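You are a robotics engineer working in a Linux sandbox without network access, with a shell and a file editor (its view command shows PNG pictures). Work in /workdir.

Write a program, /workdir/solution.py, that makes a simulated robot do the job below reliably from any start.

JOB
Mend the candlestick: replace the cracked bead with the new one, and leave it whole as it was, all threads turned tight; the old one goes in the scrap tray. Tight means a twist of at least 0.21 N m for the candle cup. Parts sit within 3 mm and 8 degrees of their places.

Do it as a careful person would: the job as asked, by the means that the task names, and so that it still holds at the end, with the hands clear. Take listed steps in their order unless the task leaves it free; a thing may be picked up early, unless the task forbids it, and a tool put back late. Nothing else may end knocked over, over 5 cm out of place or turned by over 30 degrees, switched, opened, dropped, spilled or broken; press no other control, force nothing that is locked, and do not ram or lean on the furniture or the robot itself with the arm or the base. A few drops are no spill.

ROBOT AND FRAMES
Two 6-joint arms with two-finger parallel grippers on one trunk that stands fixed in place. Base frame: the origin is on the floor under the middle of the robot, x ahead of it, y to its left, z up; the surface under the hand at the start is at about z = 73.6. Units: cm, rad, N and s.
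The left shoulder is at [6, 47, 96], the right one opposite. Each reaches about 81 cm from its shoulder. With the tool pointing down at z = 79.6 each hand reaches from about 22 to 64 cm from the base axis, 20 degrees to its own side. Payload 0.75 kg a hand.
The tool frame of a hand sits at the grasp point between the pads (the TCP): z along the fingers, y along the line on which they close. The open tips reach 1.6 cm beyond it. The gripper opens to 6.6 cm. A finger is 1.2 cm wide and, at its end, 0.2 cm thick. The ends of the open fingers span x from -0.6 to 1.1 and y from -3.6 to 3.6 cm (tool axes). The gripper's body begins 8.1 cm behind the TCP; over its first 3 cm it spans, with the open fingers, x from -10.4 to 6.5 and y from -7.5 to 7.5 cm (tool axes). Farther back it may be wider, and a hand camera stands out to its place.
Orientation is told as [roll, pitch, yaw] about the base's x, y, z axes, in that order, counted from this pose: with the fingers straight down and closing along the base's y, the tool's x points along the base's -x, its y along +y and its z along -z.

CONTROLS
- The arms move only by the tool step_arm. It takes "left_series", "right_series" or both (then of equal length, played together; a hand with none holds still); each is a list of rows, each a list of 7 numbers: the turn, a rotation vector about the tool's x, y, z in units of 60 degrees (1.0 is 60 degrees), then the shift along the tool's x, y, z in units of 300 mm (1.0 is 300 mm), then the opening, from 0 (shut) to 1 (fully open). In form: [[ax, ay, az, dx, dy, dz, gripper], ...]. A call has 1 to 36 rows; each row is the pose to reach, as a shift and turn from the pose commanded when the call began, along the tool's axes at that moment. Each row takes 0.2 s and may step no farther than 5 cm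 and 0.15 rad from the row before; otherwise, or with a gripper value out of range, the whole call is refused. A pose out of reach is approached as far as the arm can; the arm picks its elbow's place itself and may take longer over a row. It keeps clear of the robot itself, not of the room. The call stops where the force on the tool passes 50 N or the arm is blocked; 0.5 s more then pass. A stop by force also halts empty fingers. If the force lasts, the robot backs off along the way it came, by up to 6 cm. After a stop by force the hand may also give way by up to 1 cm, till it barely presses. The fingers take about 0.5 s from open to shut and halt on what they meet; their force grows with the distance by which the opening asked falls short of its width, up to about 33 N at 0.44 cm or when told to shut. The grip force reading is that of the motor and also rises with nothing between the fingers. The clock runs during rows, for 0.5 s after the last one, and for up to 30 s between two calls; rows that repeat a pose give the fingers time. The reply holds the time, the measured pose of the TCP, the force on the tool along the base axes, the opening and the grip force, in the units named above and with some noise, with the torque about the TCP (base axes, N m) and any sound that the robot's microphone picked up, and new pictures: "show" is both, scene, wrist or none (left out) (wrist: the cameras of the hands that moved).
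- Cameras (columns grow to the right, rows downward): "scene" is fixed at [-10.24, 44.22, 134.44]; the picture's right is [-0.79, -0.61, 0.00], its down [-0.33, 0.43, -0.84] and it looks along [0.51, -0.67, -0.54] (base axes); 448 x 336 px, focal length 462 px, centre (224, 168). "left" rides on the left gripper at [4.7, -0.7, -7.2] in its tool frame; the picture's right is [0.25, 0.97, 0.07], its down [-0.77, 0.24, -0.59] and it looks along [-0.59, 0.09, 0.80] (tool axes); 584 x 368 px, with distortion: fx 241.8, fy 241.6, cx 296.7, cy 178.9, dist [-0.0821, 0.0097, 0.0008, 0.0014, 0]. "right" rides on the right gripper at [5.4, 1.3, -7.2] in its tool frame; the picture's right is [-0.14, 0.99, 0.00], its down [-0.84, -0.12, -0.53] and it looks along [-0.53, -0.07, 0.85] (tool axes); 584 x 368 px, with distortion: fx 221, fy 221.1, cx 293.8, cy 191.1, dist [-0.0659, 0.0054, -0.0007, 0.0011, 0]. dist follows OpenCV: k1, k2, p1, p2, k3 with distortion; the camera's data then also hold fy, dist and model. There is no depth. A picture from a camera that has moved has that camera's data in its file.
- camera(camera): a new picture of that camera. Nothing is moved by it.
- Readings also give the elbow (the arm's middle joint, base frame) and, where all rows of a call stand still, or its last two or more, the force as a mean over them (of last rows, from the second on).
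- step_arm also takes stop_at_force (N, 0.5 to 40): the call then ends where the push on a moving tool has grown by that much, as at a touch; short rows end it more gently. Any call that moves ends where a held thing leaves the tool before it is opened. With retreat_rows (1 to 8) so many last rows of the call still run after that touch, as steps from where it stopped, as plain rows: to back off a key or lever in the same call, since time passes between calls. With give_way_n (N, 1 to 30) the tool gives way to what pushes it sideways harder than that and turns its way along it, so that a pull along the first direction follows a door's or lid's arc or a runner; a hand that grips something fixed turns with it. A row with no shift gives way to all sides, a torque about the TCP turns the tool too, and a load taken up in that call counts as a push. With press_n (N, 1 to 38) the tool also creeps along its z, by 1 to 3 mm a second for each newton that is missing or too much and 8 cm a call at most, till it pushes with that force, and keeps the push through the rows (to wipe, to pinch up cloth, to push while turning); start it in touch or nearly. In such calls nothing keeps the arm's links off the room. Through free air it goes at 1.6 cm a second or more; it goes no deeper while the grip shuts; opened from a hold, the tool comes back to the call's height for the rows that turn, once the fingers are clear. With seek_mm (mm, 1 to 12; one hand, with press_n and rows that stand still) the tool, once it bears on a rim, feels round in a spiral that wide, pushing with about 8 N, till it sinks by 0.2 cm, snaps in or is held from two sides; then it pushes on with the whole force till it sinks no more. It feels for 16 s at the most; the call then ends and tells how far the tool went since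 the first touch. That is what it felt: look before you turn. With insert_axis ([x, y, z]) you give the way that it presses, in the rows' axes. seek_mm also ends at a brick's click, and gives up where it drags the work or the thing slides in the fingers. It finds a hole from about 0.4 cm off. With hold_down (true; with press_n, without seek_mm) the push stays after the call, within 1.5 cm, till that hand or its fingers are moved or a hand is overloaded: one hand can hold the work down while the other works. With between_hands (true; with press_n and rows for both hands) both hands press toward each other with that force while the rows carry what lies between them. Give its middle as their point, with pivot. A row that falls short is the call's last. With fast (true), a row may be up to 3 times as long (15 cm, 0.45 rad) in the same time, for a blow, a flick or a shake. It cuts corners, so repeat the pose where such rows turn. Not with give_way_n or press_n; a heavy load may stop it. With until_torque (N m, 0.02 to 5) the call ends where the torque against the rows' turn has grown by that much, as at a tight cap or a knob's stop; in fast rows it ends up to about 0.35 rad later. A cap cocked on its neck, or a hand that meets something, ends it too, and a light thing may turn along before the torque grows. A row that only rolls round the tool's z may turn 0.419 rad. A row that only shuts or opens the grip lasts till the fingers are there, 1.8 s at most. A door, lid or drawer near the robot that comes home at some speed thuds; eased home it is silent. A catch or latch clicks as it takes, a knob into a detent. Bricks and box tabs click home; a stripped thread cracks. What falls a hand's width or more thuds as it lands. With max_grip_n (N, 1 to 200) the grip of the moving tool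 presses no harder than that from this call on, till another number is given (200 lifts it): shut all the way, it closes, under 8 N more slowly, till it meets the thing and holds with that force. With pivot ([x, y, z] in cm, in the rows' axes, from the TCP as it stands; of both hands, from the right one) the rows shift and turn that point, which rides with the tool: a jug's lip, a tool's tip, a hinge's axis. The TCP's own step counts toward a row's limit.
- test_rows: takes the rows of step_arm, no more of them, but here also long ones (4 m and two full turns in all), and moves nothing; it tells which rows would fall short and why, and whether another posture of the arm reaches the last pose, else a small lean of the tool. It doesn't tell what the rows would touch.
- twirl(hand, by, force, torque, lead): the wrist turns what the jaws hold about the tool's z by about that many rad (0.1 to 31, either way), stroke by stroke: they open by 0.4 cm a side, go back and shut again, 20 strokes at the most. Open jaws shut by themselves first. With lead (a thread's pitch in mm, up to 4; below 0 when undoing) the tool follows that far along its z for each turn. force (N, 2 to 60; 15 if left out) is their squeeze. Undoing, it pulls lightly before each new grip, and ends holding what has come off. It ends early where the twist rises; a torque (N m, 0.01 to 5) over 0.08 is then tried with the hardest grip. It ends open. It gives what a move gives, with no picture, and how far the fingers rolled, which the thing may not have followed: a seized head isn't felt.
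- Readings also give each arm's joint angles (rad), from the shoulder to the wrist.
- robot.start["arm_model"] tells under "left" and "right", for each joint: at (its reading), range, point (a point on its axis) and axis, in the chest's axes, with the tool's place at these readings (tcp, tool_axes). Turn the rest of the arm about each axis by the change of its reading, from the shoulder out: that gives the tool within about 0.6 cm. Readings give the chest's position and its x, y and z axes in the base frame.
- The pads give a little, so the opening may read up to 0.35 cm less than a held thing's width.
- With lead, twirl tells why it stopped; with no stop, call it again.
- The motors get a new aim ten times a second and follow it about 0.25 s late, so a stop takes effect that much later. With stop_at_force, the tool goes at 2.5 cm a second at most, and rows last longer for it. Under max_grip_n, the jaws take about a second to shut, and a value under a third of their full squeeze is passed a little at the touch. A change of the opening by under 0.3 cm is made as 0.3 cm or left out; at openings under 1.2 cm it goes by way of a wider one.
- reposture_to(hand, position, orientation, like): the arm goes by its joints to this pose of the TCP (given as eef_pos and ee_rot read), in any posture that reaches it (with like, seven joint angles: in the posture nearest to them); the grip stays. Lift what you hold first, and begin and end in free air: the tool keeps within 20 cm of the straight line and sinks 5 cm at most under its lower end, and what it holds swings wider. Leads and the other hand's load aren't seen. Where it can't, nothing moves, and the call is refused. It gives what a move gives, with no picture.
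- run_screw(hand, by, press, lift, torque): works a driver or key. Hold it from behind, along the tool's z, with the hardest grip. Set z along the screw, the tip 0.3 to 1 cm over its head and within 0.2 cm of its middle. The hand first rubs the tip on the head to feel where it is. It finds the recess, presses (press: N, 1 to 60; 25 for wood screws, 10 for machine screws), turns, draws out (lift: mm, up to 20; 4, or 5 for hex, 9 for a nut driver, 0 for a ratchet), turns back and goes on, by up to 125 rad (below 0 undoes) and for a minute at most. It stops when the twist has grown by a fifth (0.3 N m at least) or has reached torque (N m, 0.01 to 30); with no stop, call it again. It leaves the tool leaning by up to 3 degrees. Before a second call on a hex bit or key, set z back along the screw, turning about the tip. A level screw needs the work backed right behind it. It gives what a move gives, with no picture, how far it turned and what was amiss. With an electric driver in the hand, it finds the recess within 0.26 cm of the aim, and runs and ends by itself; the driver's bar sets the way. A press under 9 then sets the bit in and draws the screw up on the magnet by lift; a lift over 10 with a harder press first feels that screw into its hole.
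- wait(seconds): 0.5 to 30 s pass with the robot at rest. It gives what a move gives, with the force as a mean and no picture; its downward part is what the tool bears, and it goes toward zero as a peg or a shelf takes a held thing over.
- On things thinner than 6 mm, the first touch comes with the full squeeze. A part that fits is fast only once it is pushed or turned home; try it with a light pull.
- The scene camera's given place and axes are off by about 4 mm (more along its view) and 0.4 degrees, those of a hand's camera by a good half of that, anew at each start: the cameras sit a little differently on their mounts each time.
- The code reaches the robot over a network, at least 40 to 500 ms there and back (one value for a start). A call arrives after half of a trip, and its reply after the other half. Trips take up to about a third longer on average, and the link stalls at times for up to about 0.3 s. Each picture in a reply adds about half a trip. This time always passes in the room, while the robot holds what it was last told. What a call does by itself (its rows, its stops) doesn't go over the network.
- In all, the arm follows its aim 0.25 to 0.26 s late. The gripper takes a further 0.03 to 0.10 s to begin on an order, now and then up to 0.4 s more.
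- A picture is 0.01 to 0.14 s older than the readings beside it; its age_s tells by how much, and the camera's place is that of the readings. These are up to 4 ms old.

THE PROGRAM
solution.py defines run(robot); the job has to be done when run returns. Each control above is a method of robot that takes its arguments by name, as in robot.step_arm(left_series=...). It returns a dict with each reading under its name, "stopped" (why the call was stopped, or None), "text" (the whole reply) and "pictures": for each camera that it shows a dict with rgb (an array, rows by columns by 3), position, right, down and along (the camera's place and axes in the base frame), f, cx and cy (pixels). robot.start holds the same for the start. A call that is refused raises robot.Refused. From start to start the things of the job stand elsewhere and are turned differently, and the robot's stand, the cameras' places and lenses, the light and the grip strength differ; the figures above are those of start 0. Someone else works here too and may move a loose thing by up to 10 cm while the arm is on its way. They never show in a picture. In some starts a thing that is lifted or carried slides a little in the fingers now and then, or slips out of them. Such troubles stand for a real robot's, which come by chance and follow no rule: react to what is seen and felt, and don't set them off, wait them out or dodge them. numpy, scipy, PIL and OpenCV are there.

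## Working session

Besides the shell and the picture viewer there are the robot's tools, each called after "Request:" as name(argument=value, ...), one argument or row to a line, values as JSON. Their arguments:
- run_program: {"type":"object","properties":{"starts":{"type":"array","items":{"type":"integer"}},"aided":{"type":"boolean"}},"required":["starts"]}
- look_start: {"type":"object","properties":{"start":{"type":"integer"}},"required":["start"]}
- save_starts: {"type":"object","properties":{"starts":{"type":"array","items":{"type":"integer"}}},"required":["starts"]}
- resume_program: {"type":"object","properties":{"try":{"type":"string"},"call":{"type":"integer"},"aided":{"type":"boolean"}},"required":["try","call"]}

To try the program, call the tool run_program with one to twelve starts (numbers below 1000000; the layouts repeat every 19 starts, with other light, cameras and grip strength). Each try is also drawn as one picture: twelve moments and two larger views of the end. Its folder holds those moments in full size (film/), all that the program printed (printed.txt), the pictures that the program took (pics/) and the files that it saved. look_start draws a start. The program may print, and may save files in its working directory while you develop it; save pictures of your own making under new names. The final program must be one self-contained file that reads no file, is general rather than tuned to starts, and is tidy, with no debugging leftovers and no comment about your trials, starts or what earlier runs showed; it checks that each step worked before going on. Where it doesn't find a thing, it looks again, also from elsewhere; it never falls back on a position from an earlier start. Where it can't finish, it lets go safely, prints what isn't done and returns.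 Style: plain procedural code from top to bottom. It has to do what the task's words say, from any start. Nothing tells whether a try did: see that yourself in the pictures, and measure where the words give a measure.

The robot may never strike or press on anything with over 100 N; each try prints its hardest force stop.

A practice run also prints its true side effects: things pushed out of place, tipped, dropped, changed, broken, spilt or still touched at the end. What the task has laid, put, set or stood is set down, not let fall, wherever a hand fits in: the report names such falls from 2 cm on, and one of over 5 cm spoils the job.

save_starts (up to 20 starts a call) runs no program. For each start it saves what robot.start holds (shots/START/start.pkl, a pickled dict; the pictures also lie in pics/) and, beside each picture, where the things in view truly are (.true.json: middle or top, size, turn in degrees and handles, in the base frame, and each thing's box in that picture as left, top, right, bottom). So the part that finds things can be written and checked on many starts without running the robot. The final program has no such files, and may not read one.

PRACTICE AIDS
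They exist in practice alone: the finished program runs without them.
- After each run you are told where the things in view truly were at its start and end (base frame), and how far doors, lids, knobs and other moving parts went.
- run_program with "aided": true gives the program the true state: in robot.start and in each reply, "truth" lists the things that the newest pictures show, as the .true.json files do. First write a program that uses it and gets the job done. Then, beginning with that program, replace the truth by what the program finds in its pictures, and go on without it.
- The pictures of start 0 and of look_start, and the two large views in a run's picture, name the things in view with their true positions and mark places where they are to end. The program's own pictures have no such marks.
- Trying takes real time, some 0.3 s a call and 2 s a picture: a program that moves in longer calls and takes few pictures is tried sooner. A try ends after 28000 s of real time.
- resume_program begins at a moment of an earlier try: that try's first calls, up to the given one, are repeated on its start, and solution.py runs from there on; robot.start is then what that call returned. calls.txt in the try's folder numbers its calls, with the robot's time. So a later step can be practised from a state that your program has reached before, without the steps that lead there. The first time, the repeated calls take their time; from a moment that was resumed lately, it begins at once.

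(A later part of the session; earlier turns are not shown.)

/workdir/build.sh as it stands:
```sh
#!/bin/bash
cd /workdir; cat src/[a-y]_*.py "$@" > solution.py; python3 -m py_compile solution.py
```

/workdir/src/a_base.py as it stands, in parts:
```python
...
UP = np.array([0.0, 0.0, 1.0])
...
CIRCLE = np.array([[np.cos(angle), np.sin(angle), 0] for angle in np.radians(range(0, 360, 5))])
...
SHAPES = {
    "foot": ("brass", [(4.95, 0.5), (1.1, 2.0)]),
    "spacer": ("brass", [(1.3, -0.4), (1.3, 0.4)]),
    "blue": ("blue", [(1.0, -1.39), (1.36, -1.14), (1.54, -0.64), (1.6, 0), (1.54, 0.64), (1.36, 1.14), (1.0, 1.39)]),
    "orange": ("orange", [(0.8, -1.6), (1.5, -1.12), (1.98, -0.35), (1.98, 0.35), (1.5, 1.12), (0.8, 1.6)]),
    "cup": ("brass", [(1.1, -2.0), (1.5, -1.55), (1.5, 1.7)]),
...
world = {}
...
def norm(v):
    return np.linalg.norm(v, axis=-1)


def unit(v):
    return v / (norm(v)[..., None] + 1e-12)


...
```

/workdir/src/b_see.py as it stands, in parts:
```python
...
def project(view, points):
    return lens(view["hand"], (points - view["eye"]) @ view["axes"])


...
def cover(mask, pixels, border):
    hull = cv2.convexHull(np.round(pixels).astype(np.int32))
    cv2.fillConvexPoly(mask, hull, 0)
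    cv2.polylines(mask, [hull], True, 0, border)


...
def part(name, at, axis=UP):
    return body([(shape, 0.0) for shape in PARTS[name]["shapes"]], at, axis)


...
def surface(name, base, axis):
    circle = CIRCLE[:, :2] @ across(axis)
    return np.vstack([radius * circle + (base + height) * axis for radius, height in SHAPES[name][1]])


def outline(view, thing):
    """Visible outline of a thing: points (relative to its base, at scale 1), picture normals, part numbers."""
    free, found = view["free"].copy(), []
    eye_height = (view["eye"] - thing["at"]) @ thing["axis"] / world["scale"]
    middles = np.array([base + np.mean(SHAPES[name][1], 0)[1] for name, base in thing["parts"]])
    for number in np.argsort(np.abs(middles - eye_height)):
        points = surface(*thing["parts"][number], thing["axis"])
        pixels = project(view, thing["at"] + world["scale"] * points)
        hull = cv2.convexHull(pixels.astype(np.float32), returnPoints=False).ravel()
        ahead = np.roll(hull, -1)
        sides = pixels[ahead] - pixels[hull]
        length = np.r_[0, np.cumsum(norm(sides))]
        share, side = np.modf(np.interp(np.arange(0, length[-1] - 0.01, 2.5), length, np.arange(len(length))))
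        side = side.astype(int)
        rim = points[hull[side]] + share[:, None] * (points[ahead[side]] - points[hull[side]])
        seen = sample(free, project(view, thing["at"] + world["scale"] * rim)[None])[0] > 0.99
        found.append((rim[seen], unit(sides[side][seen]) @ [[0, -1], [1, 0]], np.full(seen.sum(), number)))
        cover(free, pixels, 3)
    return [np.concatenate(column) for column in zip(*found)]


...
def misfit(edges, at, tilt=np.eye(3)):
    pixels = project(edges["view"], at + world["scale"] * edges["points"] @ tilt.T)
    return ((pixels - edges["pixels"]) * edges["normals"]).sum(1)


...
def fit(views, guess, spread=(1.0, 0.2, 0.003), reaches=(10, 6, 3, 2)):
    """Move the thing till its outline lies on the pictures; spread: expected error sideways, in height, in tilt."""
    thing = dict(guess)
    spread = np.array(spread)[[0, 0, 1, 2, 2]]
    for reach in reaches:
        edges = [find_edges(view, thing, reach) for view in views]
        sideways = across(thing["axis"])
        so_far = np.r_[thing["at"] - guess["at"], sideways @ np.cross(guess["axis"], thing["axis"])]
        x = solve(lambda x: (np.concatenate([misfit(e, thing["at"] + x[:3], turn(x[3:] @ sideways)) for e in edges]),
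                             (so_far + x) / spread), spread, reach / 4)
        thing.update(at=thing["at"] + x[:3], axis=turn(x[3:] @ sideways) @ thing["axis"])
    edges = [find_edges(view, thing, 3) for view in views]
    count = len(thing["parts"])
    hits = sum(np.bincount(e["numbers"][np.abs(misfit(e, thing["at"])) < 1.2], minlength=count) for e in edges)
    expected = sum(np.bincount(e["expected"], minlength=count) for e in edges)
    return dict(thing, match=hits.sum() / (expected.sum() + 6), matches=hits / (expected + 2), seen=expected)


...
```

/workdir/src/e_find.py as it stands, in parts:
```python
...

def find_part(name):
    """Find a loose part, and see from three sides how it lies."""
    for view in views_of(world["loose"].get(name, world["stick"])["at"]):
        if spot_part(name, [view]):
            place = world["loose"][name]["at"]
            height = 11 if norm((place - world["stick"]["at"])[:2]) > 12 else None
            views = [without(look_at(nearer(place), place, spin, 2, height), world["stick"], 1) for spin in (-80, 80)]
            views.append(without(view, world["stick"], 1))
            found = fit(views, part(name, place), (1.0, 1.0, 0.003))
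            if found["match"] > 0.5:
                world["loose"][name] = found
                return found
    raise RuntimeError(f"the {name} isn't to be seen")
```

Request:
run_program(
  starts=[0],
  aided=true,
)

```text
start 0: the program ran to its end; ended at 1016 s after 525 calls; force stops 0; side effects: none; picture: runs/012_start0/film.png
truly, at the start (base frame, cm): candlestick foot middle [38.2, -2.8, 81.2], turned -94.0 degrees; brass spacer middle [38.2, -2.8, 77.9], turned -94.0 degrees; large blue bead middle [38.2, -2.8, 79.7], turned -94.0 degrees; new bead middle [33.7, 9.5, 76.0], turned -90.0 degrees; large blue bead middle [38.2, -2.8, 85.6], turned -94.0 degrees; candle cup middle [38.2, -2.8, 88.9], turned -94.0 degrees; cracked bead middle [38.2, -2.8, 82.6], turned -94.0 degrees; scrap tray top [33.2, -20.6, 74.9], turned 98.0 degrees; scrap tray middle [33.2, -20.6, 75.8], turned 98.0 degrees; label middle [32.6, 27.7, 78.7], turned -85.0 degrees; label feeder middle [38.7, 28.2, 78.6], turned -85.0 degrees; repair board middle [33.0, -4.7, 74.0], turned -93.0 degrees; candlestick leaflet middle [67.0, -7.4, 86.9], turned -91.0 degrees; mailer right lid wing middle [29.4, 40.8, 73.7], turned to 0.0 degrees (shut 90.0, open 0.0); mailer tuck flap middle [41.6, 41.0, 73.7], turned to -0.0 degrees (shut 90.0, open 0.0)
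truly, at the end (base frame, cm): candlestick foot middle [38.8, -1.8, 81.2], turned -103.0 degrees; brass spacer middle [38.9, -1.8, 77.9], turned -103.0 degrees; large blue bead middle [38.9, -1.8, 79.7], turned -103.0 degrees; new bead middle [38.8, -1.8, 82.6], turned -109.0 degrees; large blue bead middle [38.8, -1.8, 85.6], turned -103.0 degrees; candle cup middle [38.8, -1.8, 88.9], turned 83.0 degrees; cracked bead middle [33.4, -20.5, 76.4], turned -132.0 degrees; scrap tray top [33.4, -20.4, 74.9], turned 98.0 degrees; label middle [32.6, 27.7, 78.7], turned -85.0 degrees; label feeder middle [38.7, 28.2, 78.6], turned -85.0 degrees; scrap tray middle [33.4, -20.4, 75.8], turned 98.0 degrees; mailer leaflet middle [65.0, 59.0, 86.9], turned -85.0 degrees
truly, parts that move: mailer right lid wing turns from 90 (shut) to 0 (open) degrees: 0 at the start, 0 to 0 on the way, 0 at the end; mailer tuck flap turns from 90 (shut) to 0 (open) degrees: -0 at the start, -0 to -0 on the way, -0 at the end; mailer right back ear turns from 90 (shut) to 0 (open) degrees: 0 at the start, 0 to 0 on the way, 0 at the end; mailer lid turns from 90 (shut) to 0 (open) degrees: -0 at the start, -0 to -0 on the way, -0 at the end; mailer left lid wing turns from 90 (shut) to 0 (open) degrees: 0 at the start, 0 to 0 on the way, 0 at the end; mailer back wall turns from 90 (shut) to 0 (open) degrees: -0 at the start, -0 to -0 on the way, -0 at the end; mailer right outer wall turns from 90 (shut) to 0 (open) degrees: -0 at the start, -0 to -0 on the way, -0 at the end; mailer front wall turns from 90 (shut) to 0 (open) degrees: 0 at the start, 0 to 0 on the way, 0 at the end
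Trying to thread the new bead: the new bead isn't where it lay.
The candlestick is mended.
real 1062 cpu 18
```

```bash
cd /workdir; cut -c1-170 runs/012_start0/notes.txt; du -sh runs/012_start0
```

```text
23 calibrate  -> (0.89,0.89,0.91,0.90,0.87,0.88,0.90,0.90,0.92,0.89)
23 survey  -> None
25 find_stick () -> 3
110 lift_off (right,cup) -> None
116 lower (right,[26.8  -9.6  76.35],R(az91,lean0)) -> -0.01
119 set_down (right,[26.8  -9.6  76.35],R(az91,lean0)) -> None
119 take_off (cup) -> None
122 find_stick () -> 2
140 lift_off (right,blue bead) -> None
147 lower (right,[24.8  -0.8  75.75],R(az68,lean-0)) -> -0.05
150 set_down (right,[24.8  -0.8  75.75],R(az68,lean-0)) -> None
150 take_off (blue bead) -> None
153 find_tray () -> [ 32.46 -20.62  77.09]
155 find_stick () -> 1
155 plan (left,cracked bead,[0. 0. 1.],([37.78 -2.65 82.54],[37.78 -2.65 90.4 ]),([ 32.46 -20.62  76.46]),0.05) -> (inf,left,None,None)
155 plan (right,cracked bead,[0. 0. 1.],([37.78 -2.65 82.54],[37.78 -2.65 90.4 ]),([ 32.46 -20.62  76.46]),0.05) -> (0.93,right,R(az54,lean-0),R(az15,lean-0))
180 lift_off (right,cracked bead) -> None
183 find_tray () -> [ 32.4  -20.57  77.09]
189 lower (right,[ 32.46 -20.62  76.46],R(az15,lean-0)) -> -0.07
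202 find_part (cracked bead) -> <[ 32.51 -20.6   76.3 ]  m0.87>
202 scrap (cracked bead) -> None
205 find_stick () -> 0
215 find_part (new bead) -> <[33.03  9.6  75.89]  m0.90>
215 plan (right,new bead,[-0. -0.  1.],([33.03  9.6  75.89]),([37.78 -2.68 82.6 ],[37.78 -2.68 90.46]),5) -> (5.14,right,R(az34,lean20),R(az54,lean20))
222 pick_up FAILED the new bead isn't where it lay
222 put_on FAILED the new bead isn't where it lay
225 find_stick () -> 0
235 find_part (new bead) -> <[35.17 14.9  75.91]  m0.91>
235 plan (right,new bead,[-0. -0.  1.],([35.17 14.9  75.91]),([37.71 -2.71 82.56],[37.71 -2.71 90.42]),5) -> (8.66,right,R(az65,lean30),R(az54,lean30))
253 pick_up (right,new bead,R(az65,lean30)) -> None
276 lower (right,[37.75 -2.83 82.59],R(az54,lean31)) -> -0.01
276 thread (right,R(az54,lean30)) -> None
282 find_stick () -> 1
282 put_on (new bead) -> None
284 find_stick () -> 1
293 find_part (blue bead) -> <[24.87 -0.83 75.7 ]  m0.96>
293 plan (right,blue bead,[-0. -0.  1.],([24.87 -0.83 75.7 ]),([37.69 -2.7  85.44],[37.69 -2.7  90.17]),5) -> (1.08,right,R(az68,lean-0),R(az54,lean-0))
306 pick_up (right,blue bead,R(az68,lean-0)) -> None
323 lower (right,[37.71 -2.74 85.48],R(az54,lean0)) -> -0.13
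323 thread (right,R(az54,lean-0)) -> None
328 find_stick () -> 2
328 put_on (blue bead) -> None
330 find_stick () -> 2
339 find_part (cup) -> <[26.89 -9.72 76.35]  m0.83>
339 plan (right,cup,[ 0. -0.  1.],([26.89 -9.72 76.35]),([37.73 -2.67 88.62],[37.73 -2.67 90.64]),5) -> (0.89,right,R(az91,lean-0),R(az54,lean-0))
353 pick_up (right,cup,R(az91,lean-0)) -> None
368 lower (right,[37.68 -2.74 88.83],R(az54,lean0)) -> 0.34
368 thread (right,R(az54,lean-0)) -> None
374 find_stick () -> 3
374 put_on (cup) -> None
376 find_stick () -> 3
399 twist (right) -> 0.04
401 twist (right) -> 0.00
414 twist (right) -> 0.03
416 twist (right) -> 0.01
433 twist (right) -> 0.03
435 twist (right) -> 0.04
444 twist (right) -> 0.04
446 twist (right) -> 0.04
466 twist (right) -> 0.01
468 twist (right) -> 0.01
479    ! stopped in row 11 (right hand): the torque grew by the amount asked; the commanded pose is now the measured one
498 twist (right) -> 0.11
501 twist (right) -> 0.15
505 twist (right) -> 0.17
508 twist (right) -> 0.20
511 twist (right) -> 0.28
514 twist (right) -> 0.26
517 twist (right) -> 0.27
520 twist (right) -> 0.33
523 screw_down (cup) -> None
129M	runs/012_start0
```

View /workdir/runs/012_start0/film.png

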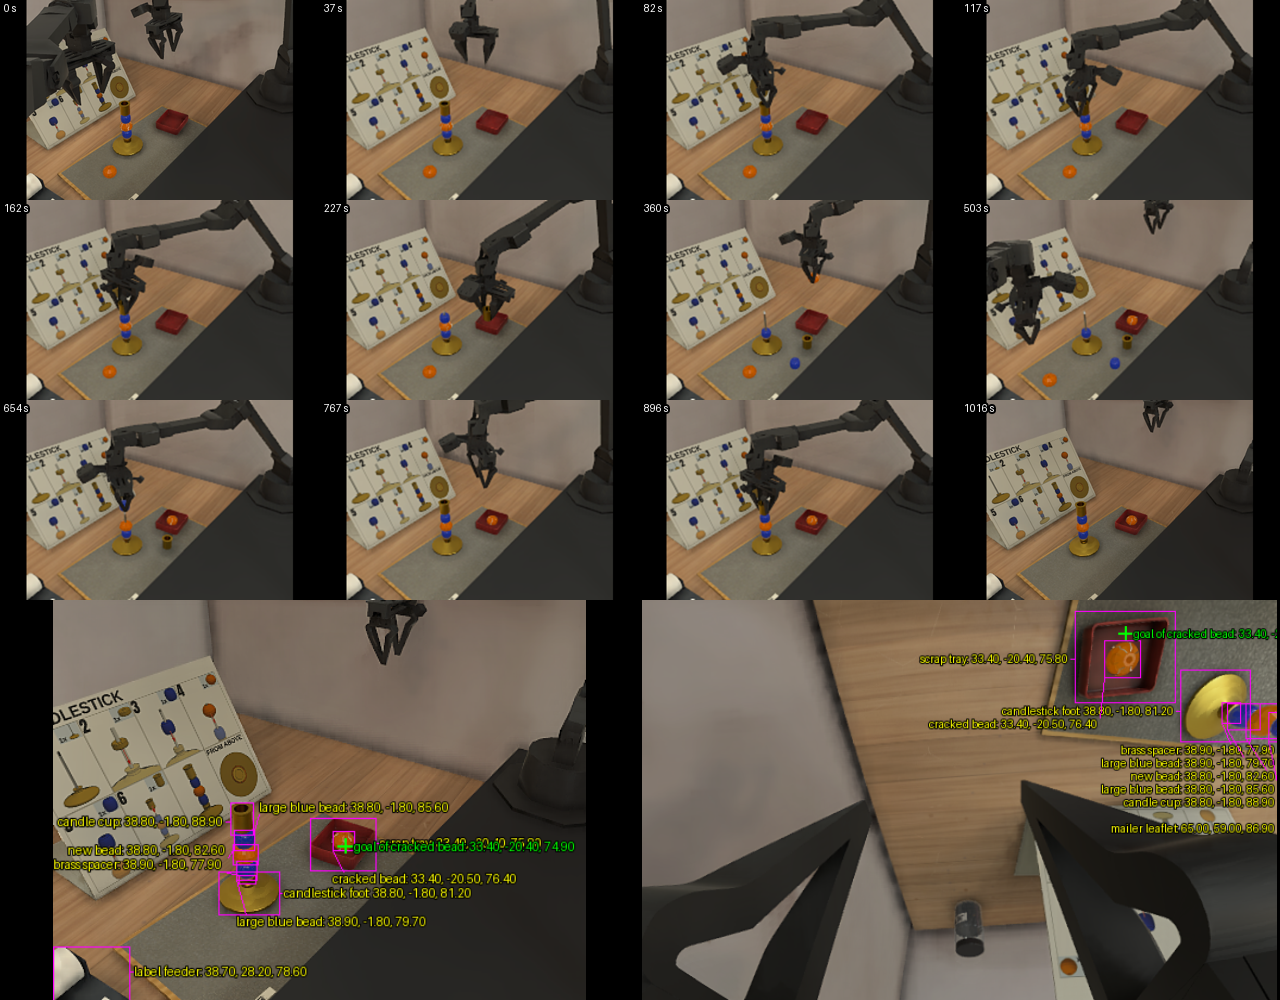

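```bash
cd /workdir && python3 - <<'E'
s=open('src/b_see.py').read()
i=s.index('    free, found = view["free"].copy(), []');j=s.index('        hull = cv2.convexHull(pixels.astype(np.float32)')
s=s[:i]+'''    solids = [surface(name, height, thing["axis"]) for name, height in thing["parts"]]
    images = [project(view, thing["at"] + world["scale"] * points) for points in solids]
    depths = [norm(thing["at"] + world["scale"] * points.mean(0) - view["eye"]) for points in solids]
    colours, found = [SHAPES[name][0] for name, _ in thing["parts"]], []
    for number, (points, pixels) in enumerate(zip(solids, images)):
        free = view["free"].copy()
        for other, image in enumerate(images):
            if other != number and (depths[other] < depths[number] or colours[other] == colours[number]):
                cover(free, image, 3)
'''+s[j:]
s=s.replace('''        cover(free, pixels, 3)
''','')
s=s.replace('''    return dict(thing, match=hits.sum() / (expected.sum() + 6), matches=hits / (expected + 2), seen=expected)''','''    closeness = sum(np.exp(-misfit(e, thing["at"]) ** 2).sum() for e in edges) / (expected.sum() + 6)
    return dict(thing, match=hits.sum() / (expected.sum() + 6), matches=hits / (expected + 2), closeness=closeness)''')
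open('src/b_see.py','w').write(s)
s=open('src/e_find.py').read()
s=s.replace('''def find_part(name):''','''def fit_attitude(name, views, place):
    """Fit the part upright, and also tipped over in every direction."""
    upright = fit(views, part(name, place), (1.0, 1.0, 0.003))
    axes = [*CIRCLE[::6], -UP] if name == "cup" else [*CIRCLE[:36:9], *unit(CIRCLE[::12] + UP)]
    fits = [fit(views, part(name, place, axis), (1.0, 1.0, 0.3), (10, 6, 4, 3, 2, 2)) for axis in axes]
    tipped = max(fits, key=lambda thing: thing["closeness"])
    level = tipped["axis"][2] if name == "cup" else abs(tipped["axis"][2])
    return tipped if level < 0.95 and tipped["closeness"] > upright["closeness"] + 0.08 else upright


def find_part(name):''')
s=s.replace('''found = fit(views, part(name, place), (1.0, 1.0, 0.003))
            if''','''found = fit_attitude(name, views, place)
            if''')
open('src/e_find.py','w').write(s)
E
./build.sh exp/log.py
```

```text
(no output)
```

Request:
run_program(
  starts=[1,2,3,4,6,8,10,16],
  aided=true,
)

```text
start 1: the program crashed; ended at 108 s after 43 calls; force stops 0; side effects: none; picture: runs/013_start1/film.png
truly, at the start (base frame, cm): candlestick foot middle [40.8, 12.3, 81.9], turned -68.0 degrees; brass spacer middle [40.8, 12.3, 78.5], turned -68.0 degrees; large blue bead middle [40.8, 12.3, 80.4], turned -68.0 degrees; new bead middle [33.5, 22.7, 76.6], turned -58.0 degrees; large blue bead middle [40.8, 12.3, 86.3], turned -68.0 degrees; candle cup middle [40.8, 12.3, 89.7], turned -68.0 degrees; cracked bead middle [40.8, 12.3, 83.3], turned -68.0 degrees; scrap tray top [54.7, -0.9, 75.4], turned 131.0 degrees; repair board middle [42.3, 8.7, 74.6], turned -49.0 degrees; label middle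 [25.3, 32.7, 79.3], turned -49.0 degrees; scrap tray middle [54.7, -0.9, 76.2], turned 131.0 degrees; label feeder middle [30.0, 36.8, 79.1], turned -49.0 degrees; candlestick leaflet middle [73.9, 20.3, 87.5], turned -60.0 degrees
truly, at the end (base frame, cm): candlestick foot middle [40.8, 12.3, 81.9], turned -68.0 degrees; brass spacer middle [40.8, 12.3, 78.5], turned -68.0 degrees; large blue bead middle [40.8, 12.3, 80.4], turned -68.0 degrees; new bead middle [33.5, 22.7, 76.6], turned -58.0 degrees; large blue bead middle [40.8, 12.3, 86.3], turned -68.0 degrees; candle cup middle [40.8, 12.3, 89.7], turned -68.0 degrees; cracked bead middle [40.8, 12.3, 83.3], turned -68.0 degrees; scrap tray top [54.7, -0.9, 75.4], turned 131.0 degrees; repair board middle [42.3, 8.7, 74.6], turned -49.0 degrees; scrap tray middle [54.7, -0.9, 76.2], turned 131.0 degrees; label middle [25.3, 32.7, 79.3], turned -49.0 degrees; label feeder middle [30.0, 36.8, 79.1], turned -49.0 degrees; candlestick leaflet middle [73.9, 20.3, 87.5], turned -60.0 degrees; mailer tuck flap middle [19.5, 45.3, 74.3], turned to -0.0 degrees (shut 90.0, open 0.0)
truly, parts that move: mailer tuck flap turns from 90 (shut) to 0 (open) degrees: -0 at the start, -0 to -0 on the way, -0 at the end; mailer lid turns from 90 (shut) to 0 (open) degrees: -0 at the start, -0 to -0 on the way, -0 at the end; mailer left lid wing turns from 90 (shut) to 0 (open) degrees: 0 at the start, 0 to 0 on the way, 0 at the end
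Trying to unscrew the cup: row 1 steps farther than a row can; nothing moved.
Trying to unscrew the cup: row 1 steps farther than a row can; nothing moved.
Trying to unscrew the cup: row 1 steps farther than a row can; nothing moved.
Trying to unscrew the cup: row 1 steps farther than a row can; nothing moved.
Trying to unscrew the cup: row 1 steps farther than a row can; nothing moved.
Trying to unscrew the cup: row 1 steps farther than a row can; nothing moved.
real 60 cpu 4
Traceback (most recent call last):
  File "solution.py", line 1210, in run
    try: (trial if 'trial' in globals() else _run)(robot)
         ~~~~~~~~~~~~~~~~~~~~~~~~~~~~~~~~~~~~~~~~~^^^^^^^
  File "solution.py", line 1165, in run
    park(hand)
    ~~~~^^^^^^
  File "solution.py", line 508, in park
    cross_to(hand, place, stance(hand, place))
    ~~~~~~~~^^^^^^^^^^^^^^^^^^^^^^^^^^^^^^^^^^
  File "solution.py", line 499, in cross_to
    move(hand, np.r_[at[:2], level], axes, 1.5)
    ~~~~^^^^^^^^^^^^^^^^^^^^^^^^^^^^^^^^^^^^^^^
  File "solution.py", line 469, in move
    send(hand, aims + aims[-1:])
    ~~~~^^^^^^^^^^^^^^^^^^^^^^^^
  File "solution.py", line 431, in send
    play(hand, rows, batch[-1], **options)
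    ~~~~^^^^^^^^^^^^^^^^^^^^^^^^^^^^^^^^^^
  File "solution.py", line 415, in play
    reply = world["reply"] = world["robot"].step_arm(**{hand + "_series": rows}, **options)
                             ~~~~~~~~~~~~~~~~~~~~~~~^^^^^^^^^^^^^^^^^^^^^^^^^^^^^^^^^^^^^^^
  File "solution.py", line 1180, in f
    o=getattr(s.r,n)(**k);s.log.append(dict(o,call=n,args=k,stack=st[::-1]))
Refused: row 1 steps farther than a row can; nothing moved

start 2: the program ran to its end; ended at 851 s after 345 calls; force stops 0; side effects: none; picture: runs/013_start2/film.png
truly, at the start (base frame, cm): candlestick foot middle [36.8, -6.0, 81.3], turned -58.0 degrees; brass spacer middle [36.8, -6.0, 77.9], turned -58.0 degrees; large blue bead middle [36.8, -6.0, 79.8], turned -58.0 degrees; new bead middle [34.5, 3.5, 76.1], turned -80.0 degrees; large blue bead middle [36.8, -6.0, 85.6], turned -58.0 degrees; candle cup middle [36.8, -6.0, 88.9], turned -58.0 degrees; cracked bead middle [36.8, -6.0, 82.7], turned -58.0 degrees; scrap tray top [36.9, -26.2, 75.0], turned 121.0 degrees; label middle [34.2, 19.1, 78.8], turned -92.0 degrees; scrap tray middle [36.9, -26.2, 75.9], turned 121.0 degrees; label feeder middle [40.4, 18.9, 78.6], turned -92.0 degrees; repair board middle [35.0, -11.7, 74.1], turned -89.0 degrees; candlestick leaflet middle [67.4, -16.6, 87.0], turned -93.0 degrees; mailer right inner wall middle [28.0, 32.6, 73.8], turned to -0.0 degrees (shut 90.0, open 0.0); mailer right wall top middle [28.2, 35.5, 73.8], turned to -0.0 degrees (shut 90.0, open 0.0); mailer right back ear middle [36.1, 38.5, 73.8], turned to 0.0 degrees (shut 90.0, open 0.0)
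truly, at the end (base frame, cm): candlestick foot middle [37.1, -5.8, 81.3], turned -58.0 degrees; brass spacer middle [37.1, -5.8, 77.9], turned -58.0 degrees; large blue bead middle [37.1, -5.8, 79.8], turned -58.0 degrees; new bead middle [34.6, 3.6, 76.1], turned -80.0 degrees; large blue bead middle [41.7, -18.0, 75.9], turned -71.0 degrees; candle cup middle [25.7, -11.9, 76.5], turned -37.0 degrees; cracked bead middle [37.1, -5.8, 82.7], turned -58.0 degrees; scrap tray top [37.0, -26.1, 75.0], turned 121.0 degrees; mailer right lid wing middle [44.2, 38.6, 73.8], turned to 0.0 degrees (shut 90.0, open 0.0); mailer lid middle [44.8, 48.4, 73.8], turned to -0.0 degrees (shut 90.0, open 0.0); mailer right outer wall middle [28.5, 38.4, 73.8], turned to -0.0 degrees (shut 90.0, open 0.0); mailer right wall top middle [28.2, 35.5, 73.8], turned to -0.0 degrees (shut 90.0, open 0.0); scrap tray middle [37.0, -26.1, 75.9], turned 121.0 degrees; mailer right inner wall middle [28.0, 32.6, 73.8], turned to -0.0 degrees (shut 90.0, open 0.0); mailer tuck flap middle [52.2, 47.7, 73.8], turned to -0.0 degrees (shut 90.0, open 0.0); label middle [34.2, 19.1, 78.8], turned -92.0 degrees
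truly, parts that move: mailer right inner wall turns from 90 (shut) to 0 (open) degrees: -0 at the start, -0 to -0 on the way, -0 at the end; mailer right wall top turns from 90 (shut) to 0 (open) degrees: -0 at the start, -0 to -0 on the way, -0 at the end; mailer right back ear turns from 90 (shut) to 0 (open) degrees: 0 at the start, 0 to 0 on the way, 0 at the end; mailer right outer wall turns from 90 (shut) to 0 (open) degrees: -0 at the start, -0 to -0 on the way, -0 at the end; mailer right lid wing turns from 90 (shut) to 0 (open) degrees: 0 at the start, 0 to 0 on the way, 0 at the end; mailer lid turns from 90 (shut) to 0 (open) degrees: -0 at the start, -0 to -0 on the way, -0 at the end; mailer tuck flap turns from 90 (shut) to 0 (open) degrees: -0 at the start, -0 to -0 on the way, -0 at the end; mailer back wall turns from 90 (shut) to 0 (open) degrees: -0 at the start, -0 to -0 on the way, -0 at the end
Trying to put the cracked bead in the tray: the scrap tray isn't to be seen.
Trying to put the cracked bead in the tray: the scrap tray isn't to be seen.
Trying to put the cracked bead in the tray: the scrap tray isn't to be seen.
Trying to put the cracked bead in the tray: the scrap tray isn't to be seen.
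Trying to put the cracked bead in the tray: the scrap tray isn't to be seen.
Trying to put the cracked bead in the tray: the scrap tray isn't to be seen.
Not done: put the cracked bead in the tray, thread the new bead, thread the blue bead, put the cup on, tighten the cup.
real 611 cpu 11

start 3: the program ran to its end; ended at 1697 s after 699 calls; force stops 0; side effects: none; picture: runs/013_start3/film.png
truly, at the start (base frame, cm): candlestick foot middle [38.5, -13.0, 80.7], turned -88.0 degrees; brass spacer middle [38.5, -13.0, 77.5], turned -88.0 degrees; large blue bead middle [38.5, -13.0, 79.3], turned -88.0 degrees; new bead middle [34.7, 4.0, 75.8], turned -70.0 degrees; large blue bead middle [38.5, -13.0, 84.9], turned -88.0 degrees; candle cup middle [38.5, -13.0, 88.0], turned -88.0 degrees; cracked bead middle [38.5, -13.0, 82.1], turned -88.0 degrees; scrap tray top [51.6, -7.0, 74.7], turned 49.0 degrees; repair board middle [40.1, -9.4, 73.9], turned -83.0 degrees; label middle [42.1, 23.6, 78.5], turned -87.0 degrees; scrap tray middle [51.6, -7.0, 75.6], turned 49.0 degrees; label feeder middle [48.3, 23.9, 78.4], turned -87.0 degrees; candlestick leaflet middle [73.6, -17.8, 86.7], turned -81.0 degrees
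truly, at the end (base frame, cm): candlestick foot middle [38.6, -12.9, 80.7], turned -87.0 degrees; brass spacer middle [38.6, -12.9, 77.5], turned -87.0 degrees; large blue bead middle [38.6, -12.9, 79.3], turned -87.0 degrees; new bead middle [38.6, -12.9, 82.1], turned -114.0 degrees; large blue bead middle [38.7, -12.9, 84.9], turned -87.0 degrees; candle cup middle [43.2, -25.3, 76.1], turned -54.0 degrees; cracked bead middle [51.8, -6.9, 76.2], turned -32.0 degrees; scrap tray top [51.7, -6.9, 74.7], turned 49.0 degrees; label middle [42.1, 23.6, 78.5], turned -87.0 degrees; label feeder middle [48.3, 23.9, 78.4], turned -87.0 degrees; repair board middle [40.2, -9.4, 73.9], turned -83.0 degrees
truly, parts that move: mailer right inner wall turns from 90 (shut) to 0 (open) degrees: -0 at the start, -0 to -0 on the way, -0 at the end; mailer right wall top turns from 90 (shut) to 0 (open) degrees: -0 at the start, -0 to -0 on the way, -0 at the end; mailer right back ear turns from 90 (shut) to 0 (open) degrees: 0 at the start, 0 to 0 on the way, 0 at the end; mailer right outer wall turns from 90 (shut) to 0 (open) degrees: -0 at the start, -0 to -0 on the way, -0 at the end; mailer right lid wing turns from 90 (shut) to 0 (open) degrees: 0 at the start, 0 to 0 on the way, 0 at the end; mailer right front ear turns from 90 (shut) to 0 (open) degrees: -0 at the start, -0 to -0 on the way, -0 at the end; mailer front wall turns from 90 (shut) to 0 (open) degrees: 0 at the start, 0 to 0 on the way, 0 at the end; mailer lid turns from 90 (shut) to 0 (open) degrees: -0 at the start, -0 to -0 on the way, -0 at the end
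Trying to put the cup on: the cup isn't where it lay.
Trying to put the cup on: the cup isn't where it lay.
Trying to put the cup on: the cup isn't where it lay.
Trying to put the cup on: the cup isn't where it lay.
Trying to put the cup on: the cup isn't where it lay.
Trying to put the cup on: the cup isn't where it lay.
Not done: put the cup on, tighten the cup.
real 1208 cpu 30

start 4: the program ran to its end; ended at 1047 s after 506 calls; force stops 0; side effects: none; picture: runs/013_start4/film.png
truly, at the start (base frame, cm): candlestick foot middle [41.7, -1.6, 80.4], turned -61.0 degrees; brass spacer middle [41.7, -1.6, 77.2], turned -61.0 degrees; large blue bead middle [41.7, -1.6, 79.0], turned -61.0 degrees; new bead middle [43.9, 6.6, 75.4], turned -81.0 degrees; large blue bead middle [41.7, -1.6, 84.6], turned -61.0 degrees; candle cup middle [41.7, -1.6, 87.8], turned -61.0 degrees; cracked bead middle [41.7, -1.6, 81.8], turned -61.0 degrees; scrap tray top [48.3, -18.0, 74.3], turned -155.0 degrees; label middle [43.3, 22.7, 78.1], turned -88.0 degrees; scrap tray middle [48.3, -18.0, 75.1], turned -155.0 degrees; repair board middle [44.8, -7.4, 73.5], turned -93.0 degrees; label feeder middle [49.5, 22.9, 78.0], turned -88.0 degrees; mailer right front ear middle [40.4, 40.5, 73.2], turned to -0.0 degrees (shut 90.0, open 0.0); candlestick leaflet middle [71.6, -0.3, 86.3], turned -86.0 degrees
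truly, at the end (base frame, cm): candlestick foot middle [40.9, -2.7, 80.4], turned -54.0 degrees; brass spacer middle [40.8, -2.7, 77.2], turned -53.0 degrees; large blue bead middle [40.9, -2.6, 79.0], turned -51.0 degrees; new bead middle [40.8, -2.7, 81.8], turned -62.0 degrees; large blue bead middle [40.8, -2.7, 84.6], turned -10.0 degrees; candle cup middle [35.8, -13.8, 75.8], turned -177.0 degrees; cracked bead middle [48.7, -18.5, 75.8], turned 27.0 degrees; scrap tray top [48.3, -18.0, 74.3], turned -155.0 degrees; mailer right front ear middle [40.4, 40.5, 73.2], turned to -0.0 degrees (shut 90.0, open 0.0); mailer front wall middle [34.3, 49.1, 73.2], turned to 0.0 degrees (shut 90.0, open 0.0); mailer right outer wall middle [47.1, 44.2, 73.2], turned to -0.0 degrees (shut 90.0, open 0.0); mailer right wall top middle [48.7, 41.8, 73.2], turned to -0.0 degrees (shut 90.0, open 0.0); mailer middle [40.7, 53.5, 73.2], turned -55.0 degrees; label middle [43.3, 22.7, 78.1], turned -88.0 degrees; mailer right inner wall middle [50.4, 39.5, 73.2], turned to -0.0 degrees (shut 90.0, open 0.0); mailer right back ear middle [52.9, 49.2, 73.2], turned to 0.0 degrees (shut 90.0, open 0.0)
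truly, parts that move: mailer right front ear turns from 90 (shut) to 0 (open) degrees: -0 at the start, -0 to -0 on the way, -0 at the end; mailer right inner wall turns from 90 (shut) to 0 (open) degrees: -0 at the start, -0 to -0 on the way, -0 at the end; mailer right wall top turns from 90 (shut) to 0 (open) degrees: -0 at the start, -0 to -0 on the way, -0 at the end; mailer right outer wall turns from 90 (shut) to 0 (open) degrees: -0 at the start, -0 to -0 on the way, -0 at the end; mailer front wall turns from 90 (shut) to 0 (open) degrees: 0 at the start, 0 to 0 on the way, 0 at the end; mailer right back ear turns from 90 (shut) to 0 (open) degrees: 0 at the start, 0 to 0 on the way, 0 at the end; mailer back wall turns from 90 (shut) to 0 (open) degrees: -0 at the start, -0 to -0 on the way, -0 at the end
Trying to unscrew the cup: row 1 steps farther than a row can; nothing moved.
Trying to put the cup on: the cup isn't where it lay.
Trying to put the cup on: the cup isn't where it lay.
Trying to put the cup on: the cup isn't where it lay.
Trying to put the cup on: the cup isn't where it lay.
Trying to put the cup on: the cup isn't where it lay.
Trying to put the cup on: the cup isn't where it lay.
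Not done: put the cup on, tighten the cup.
real 862 cpu 21

start 6: the program crashed; ended at 105 s after 46 calls; force stops 0; side effects: none; picture: runs/013_start6/film.png
truly, at the start (base frame, cm): candlestick foot middle [47.3, 8.2, 81.1], turned -43.0 degrees; brass spacer middle [47.3, 8.2, 77.8], turned -43.0 degrees; large blue bead middle [47.3, 8.2, 79.6], turned -43.0 degrees; new bead middle [45.9, 19.0, 75.9], turned -54.0 degrees; large blue bead middle [47.3, 8.2, 85.5], turned -43.0 degrees; candle cup middle [47.3, 8.2, 88.8], turned -43.0 degrees; cracked bead middle [47.3, 8.2, 82.5], turned -43.0 degrees; scrap tray top [59.2, 16.6, 74.8], turned 1.0 degrees; label middle [30.2, 37.3, 78.7], turned -51.0 degrees; label feeder middle [35.0, 41.2, 78.6], turned -51.0 degrees; scrap tray middle [59.2, 16.6, 75.7], turned 1.0 degrees; repair board middle [55.1, 5.6, 74.0], turned -59.0 degrees; mailer right lid wing middle [28.7, 50.7, 73.7], turned to 0.0 degrees (shut 90.0, open 0.0); mailer right inner wall middle [13.3, 42.9, 73.7], turned to -0.0 degrees (shut 90.0, open 0.0); mailer right back ear middle [20.7, 49.6, 73.7], turned to 0.0 degrees (shut 90.0, open 0.0); mailer right wall top middle [13.2, 45.7, 73.7], turned to -0.0 degrees (shut 90.0, open 0.0)
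truly, at the end (base frame, cm): candlestick foot middle [47.3, 8.2, 81.1], turned -43.0 degrees; brass spacer middle [47.3, 8.2, 77.8], turned -43.0 degrees; large blue bead middle [47.3, 8.2, 79.6], turned -43.0 degrees; new bead middle [45.9, 19.0, 75.9], turned -54.0 degrees; large blue bead middle [47.3, 8.2, 85.5], turned -43.0 degrees; candle cup middle [47.3, 8.2, 88.8], turned -43.0 degrees; cracked bead middle [47.3, 8.2, 82.5], turned -43.0 degrees; scrap tray top [59.2, 16.6, 74.8], turned 1.0 degrees; repair board middle [55.1, 5.6, 74.0], turned -59.0 degrees; scrap tray middle [59.2, 16.6, 75.7], turned 1.0 degrees; candlestick leaflet middle [79.3, 23.9, 86.9], turned -56.0 degrees; label middle [30.2, 37.3, 78.7], turned -51.0 degrees; label feeder middle [35.0, 41.2, 78.6], turned -51.0 degrees
truly, parts that move: mailer right lid wing turns from 90 (shut) to 0 (open) degrees: 0 at the start, 0 to 0 on the way, 0 at the end; mailer right inner wall turns from 90 (shut) to 0 (open) degrees: -0 at the start, -0 to -0 on the way, -0 at the end; mailer right back ear turns from 90 (shut) to 0 (open) degrees: 0 at the start, 0 to 0 on the way, 0 at the end; mailer right wall top turns from 90 (shut) to 0 (open) degrees: -0 at the start, -0 to -0 on the way, -0 at the end; mailer tuck flap turns from 90 (shut) to 0 (open) degrees: -0 at the start, -0 to -0 on the way, -0 at the end; mailer lid turns from 90 (shut) to 0 (open) degrees: -0 at the start, -0 to -0 on the way, -0 at the end; mailer back wall turns from 90 (shut) to 0 (open) degrees: -0 at the start, -0 to -0 on the way, -0 at the end; mailer right outer wall turns from 90 (shut) to 0 (open) degrees: -0 at the start, -0 to -0 on the way, -0 at the end
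Trying to unscrew the cup: row 1 steps farther than a row can; nothing moved.
Trying to unscrew the cup: row 1 steps farther than a row can; nothing moved.
Trying to unscrew the cup: row 1 steps farther than a row can; nothing moved.
Trying to unscrew the cup: row 1 steps farther than a row can; nothing moved.
Trying to unscrew the cup: row 1 steps farther than a row can; nothing moved.
Trying to unscrew the cup: row 1 steps farther than a row can; nothing moved.
real 61 cpu 5
Traceback (most recent call last):
  File "solution.py", line 1210, in run
    try: (trial if 'trial' in globals() else _run)(robot)
         ~~~~~~~~~~~~~~~~~~~~~~~~~~~~~~~~~~~~~~~~~^^^^^^^
  File "solution.py", line 1165, in run
    park(hand)
    ~~~~^^^^^^
  File "solution.py", line 508, in park
    cross_to(hand, place, stance(hand, place))
    ~~~~~~~~^^^^^^^^^^^^^^^^^^^^^^^^^^^^^^^^^^
  File "solution.py", line 499, in cross_to
    move(hand, np.r_[at[:2], level], axes, 1.5)
    ~~~~^^^^^^^^^^^^^^^^^^^^^^^^^^^^^^^^^^^^^^^
  File "solution.py", line 469, in move
    send(hand, aims + aims[-1:])
    ~~~~^^^^^^^^^^^^^^^^^^^^^^^^
  File "solution.py", line 431, in send
    play(hand, rows, batch[-1], **options)
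    ~~~~^^^^^^^^^^^^^^^^^^^^^^^^^^^^^^^^^^
  File "solution.py", line 415, in play
    reply = world["reply"] = world["robot"].step_arm(**{hand + "_series": rows}, **options)
                             ~~~~~~~~~~~~~~~~~~~~~~~^^^^^^^^^^^^^^^^^^^^^^^^^^^^^^^^^^^^^^^
  File "solution.py", line 1180, in f
    o=getattr(s.r,n)(**k);s.log.append(dict(o,call=n,args=k,stack=st[::-1]))
Refused: row 1 steps farther than a row can; nothing moved

start 8: the program ran to its end; ended at 1219 s after 587 calls; force stops 0; side effects: none; picture: runs/013_start8/film.png
truly, at the start (base frame, cm): candlestick foot middle [42.0, -0.8, 81.2], turned -69.0 degrees; brass spacer middle [42.0, -0.8, 77.8], turned -69.0 degrees; large blue bead middle [42.0, -0.8, 79.6], turned -69.0 degrees; new bead middle [36.7, 8.3, 75.9], turned -37.0 degrees; large blue bead middle [42.0, -0.8, 85.6], turned -69.0 degrees; candle cup middle [42.0, -0.8, 88.9], turned -69.0 degrees; cracked bead middle [42.0, -0.8, 82.6], turned -69.0 degrees; scrap tray top [57.6, 4.6, 74.7], turned -61.0 degrees; repair board middle [49.7, -1.5, 73.9], turned -40.0 degrees; label middle [28.0, 24.3, 78.5], turned -45.0 degrees; label feeder middle [32.4, 28.7, 78.4], turned -45.0 degrees; mailer right inner wall middle [18.0, 23.1, 73.6], turned to -0.0 degrees (shut 90.0, open 0.0); scrap tray middle [57.6, 4.6, 75.6], turned -61.0 degrees; mailer right wall top middle [16.1, 25.2, 73.6], turned to -0.0 degrees (shut 90.0, open 0.0); mailer right outer wall middle [14.1, 27.4, 73.6], turned to -0.0 degrees (shut 90.0, open 0.0); mailer right back ear middle [19.2, 33.1, 73.6], turned to 0.0 degrees (shut 90.0, open 0.0)
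truly, at the end (base frame, cm): candlestick foot middle [41.0, -2.0, 81.2], turned -65.0 degrees; brass spacer middle [40.9, -2.0, 77.8], turned -67.0 degrees; large blue bead middle [41.0, -1.9, 79.6], turned -62.0 degrees; new bead middle [41.0, -2.0, 82.6], turned -18.0 degrees; large blue bead middle [41.0, -2.0, 85.6], turned -28.0 degrees; candle cup middle [41.0, -2.0, 88.9], turned 45.0 degrees; cracked bead middle [58.0, 4.7, 76.3], turned -14.0 degrees; scrap tray top [57.6, 4.7, 74.7], turned -61.0 degrees; label feeder middle [32.4, 28.7, 78.4], turned -45.0 degrees; label middle [28.0, 24.3, 78.5], turned -45.0 degrees; mailer right lid wing middle [24.6, 39.1, 73.6], turned to 0.0 degrees (shut 90.0, open 0.0); mailer tuck flap middle [23.3, 51.2, 73.6], turned to -0.0 degrees (shut 90.0, open 0.0); mailer leaflet middle [32.4, 69.2, 86.7], turned -45.0 degrees; mailer lid middle [17.9, 46.2, 73.6], turned to -0.0 degrees (shut 90.0, open 0.0); mailer right back ear middle [19.2, 33.1, 73.6], turned to 0.0 degrees (shut 90.0, open 0.0); candlestick leaflet middle [64.9, 27.5, 86.7], turned -46.0 degrees
truly, parts that move: mailer right inner wall turns from 90 (shut) to 0 (open) degrees: -0 at the start, -0 to -0 on the way, -0 at the end; mailer right wall top turns from 90 (shut) to 0 (open) degrees: -0 at the start, -0 to -0 on the way, -0 at the end; mailer right outer wall turns from 90 (shut) to 0 (open) degrees: -0 at the start, -0 to -0 on the way, -0 at the end; mailer right back ear turns from 90 (shut) to 0 (open) degrees: 0 at the start, 0 to 0 on the way, 0 at the end; mailer right lid wing turns from 90 (shut) to 0 (open) degrees: 0 at the start, 0 to 0 on the way, 0 at the end; mailer back wall turns from 90 (shut) to 0 (open) degrees: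 -0 at the start, -0 to -0 on the way, -0 at the end; mailer lid turns from 90 (shut) to 0 (open) degrees: -0 at the start, -0 to -0 on the way, -0 at the end; mailer tuck flap turns from 90 (shut) to 0 (open) degrees: -0 at the start, -0 to -0 on the way, -0 at the end
The candlestick is mended.
real 1426 cpu 20

start 10: the program ran to its end; ended at 1061 s after 513 calls; force stops 0; side effects: none; picture: runs/013_start10/film.png
truly, at the start (base frame, cm): candlestick foot middle [37.2, -12.5, 81.7], turned -118.0 degrees; brass spacer middle [37.2, -12.5, 78.3], turned -118.0 degrees; large blue bead middle [37.2, -12.5, 80.2], turned -118.0 degrees; new bead middle [33.2, 5.0, 76.5], turned -84.0 degrees; large blue bead middle [37.2, -12.5, 86.1], turned -118.0 degrees; candle cup middle [37.2, -12.5, 89.4], turned -118.0 degrees; cracked bead middle [37.2, -12.5, 83.1], turned -118.0 degrees; scrap tray top [25.1, 10.8, 75.3], turned 177.0 degrees; label middle [34.0, 20.8, 79.1], turned -85.0 degrees; scrap tray middle [25.1, 10.8, 76.3], turned 177.0 degrees; repair board middle [34.4, -11.4, 74.5], turned -83.0 degrees; label feeder middle [40.1, 21.4, 79.0], turned -85.0 degrees; candlestick leaflet middle [64.5, -14.9, 87.3], turned -71.0 degrees; mailer right inner wall middle [37.9, 31.5, 74.2], turned to -0.0 degrees (shut 90.0, open 0.0); mailer right front ear middle [27.8, 32.0, 74.2], turned to -0.0 degrees (shut 90.0, open 0.0); mailer right wall top middle [36.1, 33.8, 74.2], turned to -0.0 degrees (shut 90.0, open 0.0)
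truly, at the end (base frame, cm): candlestick foot middle [37.8, -11.7, 81.7], turned -128.0 degrees; brass spacer middle [37.8, -11.8, 78.3], turned -128.0 degrees; large blue bead middle [37.7, -11.7, 80.2], turned -129.0 degrees; new bead middle [37.8, -11.7, 83.1], turned -168.0 degrees; large blue bead middle [37.8, -11.7, 86.1], turned -127.0 degrees; candle cup middle [37.8, -11.7, 89.4], turned -86.0 degrees; cracked bead middle [25.8, 9.0, 77.0], turned -153.0 degrees; scrap tray top [25.5, 11.0, 75.3], turned 178.0 degrees; mailer right inner wall middle [37.9, 31.5, 74.2], turned to -0.0 degrees (shut 90.0, open 0.0); label middle [34.0, 20.8, 79.1], turned -85.0 degrees; label feeder middle [40.1, 21.4, 79.0], turned -85.0 degrees; repair board middle [34.8, -11.1, 74.5], turned -83.0 degrees; candlestick leaflet middle [64.5, -14.9, 87.3], turned -71.0 degrees; scrap tray middle [25.5, 11.0, 76.3], turned 178.0 degrees
truly, parts that move: mailer right inner wall turns from 90 (shut) to 0 (open) degrees: -0 at the start, -0 to -0 on the way, -0 at the end; mailer right front ear turns from 90 (shut) to 0 (open) degrees: -0 at the start, -0 to -0 on the way, -0 at the end; mailer right wall top turns from 90 (shut) to 0 (open) degrees: -0 at the start, -0 to -0 on the way, -0 at the end; mailer right outer wall turns from 90 (shut) to 0 (open) degrees: -0 at the start, -0 to -0 on the way, -0 at the end; mailer back wall turns from 90 (shut) to 0 (open) degrees: -0 at the start, -0 to -0 on the way, -0 at the end; mailer lid turns from 90 (shut) to 0 (open) degrees: -0 at the start, -0 to -0 on the way, -0 at the end; mailer right back ear turns from 90 (shut) to 0 (open) degrees: 0 at the start, 0 to 0 on the way, 0 at the end; mailer right lid wing turns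 from 90 (shut) to 0 (open) degrees: 0 at the start, 0 to 0 on the way, 0 at the end
The candlestick is mended.
real 1237 cpu 17

start 16: the program crashed; ended at 100 s after 43 calls; force stops 0; side effects: none; picture: runs/013_start16/film.png
truly, at the start (base frame, cm): candlestick foot middle [35.8, 1.9, 80.7], turned -117.0 degrees; brass spacer middle [35.8, 1.9, 77.6], turned -117.0 degrees; large blue bead middle [35.8, 1.9, 79.3], turned -117.0 degrees; new bead middle [35.9, 10.7, 75.8], turned -94.0 degrees; large blue bead middle [35.8, 2.0, 84.8], turned -117.0 degrees; candle cup middle [35.8, 1.9, 88.0], turned -117.0 degrees; cracked bead middle [35.8, 1.9, 82.1], turned -117.0 degrees; scrap tray top [36.3, -14.1, 74.7], turned -175.0 degrees; label middle [35.3, 25.2, 78.6], turned -85.0 degrees; label feeder middle [41.5, 25.7, 78.5], turned -85.0 degrees; scrap tray middle [36.3, -14.1, 75.5], turned -175.0 degrees; repair board middle [34.6, -4.9, 73.9], turned -85.0 degrees; mailer right front ear middle [28.0, 38.9, 73.7], turned to -0.0 degrees (shut 90.0, open 0.0); mailer right inner wall middle [38.0, 39.9, 73.7], turned to -0.0 degrees (shut 90.0, open 0.0); mailer right wall top middle [35.9, 41.8, 73.7], turned to -0.0 degrees (shut 90.0, open 0.0); mailer right outer wall middle [33.8, 43.9, 73.7], turned to -0.0 degrees (shut 90.0, open 0.0)
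truly, at the end (base frame, cm): candlestick foot middle [35.8, 1.9, 80.7], turned -117.0 degrees; large blue bead middle [35.8, 1.9, 79.3], turned -117.0 degrees; new bead middle [35.9, 10.7, 75.8], turned -94.0 degrees; large blue bead middle [35.8, 2.0, 84.8], turned -117.0 degrees; candle cup middle [35.8, 1.9, 88.0], turned -117.0 degrees; cracked bead middle [35.8, 1.9, 82.1], turned -117.0 degrees; scrap tray top [36.3, -14.1, 74.7], turned -175.0 degrees; repair board middle [34.6, -4.9, 73.9], turned -85.0 degrees; scrap tray middle [36.3, -14.1, 75.5], turned -175.0 degrees; label middle [35.3, 25.2, 78.6], turned -85.0 degrees; label feeder middle [41.5, 25.7, 78.5], turned -85.0 degrees; candlestick leaflet middle [68.9, -6.9, 86.8], turned -102.0 degrees; mailer right front ear middle [28.0, 38.9, 73.7], turned to -0.0 degrees (shut 90.0, open 0.0); mailer right inner wall middle [38.0, 39.9, 73.7], turned to -0.0 degrees (shut 90.0, open 0.0); mailer right wall top middle [35.9, 41.8, 73.7], turned to -0.0 degrees (shut 90.0, open 0.0); mailer right outer wall middle [33.8, 43.9, 73.7], turned to -0.0 degrees (shut 90.0, open 0.0)
truly, parts that move: mailer right front ear turns from 90 (shut) to 0 (open) degrees: -0 at the start, -0 to -0 on the way, -0 at the end; mailer right inner wall turns from 90 (shut) to 0 (open) degrees: -0 at the start, -0 to -0 on the way, -0 at the end; mailer right wall top turns from 90 (shut) to 0 (open) degrees: -0 at the start, -0 to -0 on the way, -0 at the end; mailer right outer wall turns from 90 (shut) to 0 (open) degrees: -0 at the start, -0 to -0 on the way, -0 at the end; mailer right back ear turns from 90 (shut) to 0 (open) degrees: 0 at the start, 0 to 0 on the way, 0 at the end; mailer right lid wing turns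 from 90 (shut) to 0 (open) degrees: 0 at the start, 0 to 0 on the way, 0 at the end; mailer front wall turns from 90 (shut) to 0 (open) degrees: 0 at the start, 0 to 0 on the way, 0 at the end
Trying to unscrew the cup: row 1 steps farther than a row can; nothing moved.
Trying to unscrew the cup: row 1 steps farther than a row can; nothing moved.
Trying to unscrew the cup: row 1 steps farther than a row can; nothing moved.
Trying to unscrew the cup: row 1 steps farther than a row can; nothing moved.
Trying to unscrew the cup: row 1 steps farther than a row can; nothing moved.
Trying to unscrew the cup: row 1 steps farther than a row can; nothing moved.
real 56 cpu 4
Traceback (most recent call last):
  File "solution.py", line 1210, in run
    try: (trial if 'trial' in globals() else _run)(robot)
         ~~~~~~~~~~~~~~~~~~~~~~~~~~~~~~~~~~~~~~~~~^^^^^^^
  File "solution.py", line 1165, in run
    park(hand)
    ~~~~^^^^^^
  File "solution.py", line 508, in park
    cross_to(hand, place, stance(hand, place))
    ~~~~~~~~^^^^^^^^^^^^^^^^^^^^^^^^^^^^^^^^^^
  File "solution.py", line 499, in cross_to
    move(hand, np.r_[at[:2], level], axes, 1.5)
    ~~~~^^^^^^^^^^^^^^^^^^^^^^^^^^^^^^^^^^^^^^^
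  File "solution.py", line 469, in move
    send(hand, aims + aims[-1:])
    ~~~~^^^^^^^^^^^^^^^^^^^^^^^^
  File "solution.py", line 431, in send
    play(hand, rows, batch[-1], **options)
    ~~~~^^^^^^^^^^^^^^^^^^^^^^^^^^^^^^^^^^
  File "solution.py", line 415, in play
    reply = world["reply"] = world["robot"].step_arm(**{hand + "_series": rows}, **options)
                             ~~~~~~~~~~~~~~~~~~~~~~~^^^^^^^^^^^^^^^^^^^^^^^^^^^^^^^^^^^^^^^
  File "solution.py", line 1180, in f
    o=getattr(s.r,n)(**k);s.log.append(dict(o,call=n,args=k,stack=st[::-1]))
Refused: row 1 steps farther than a row can; nothing moved
```

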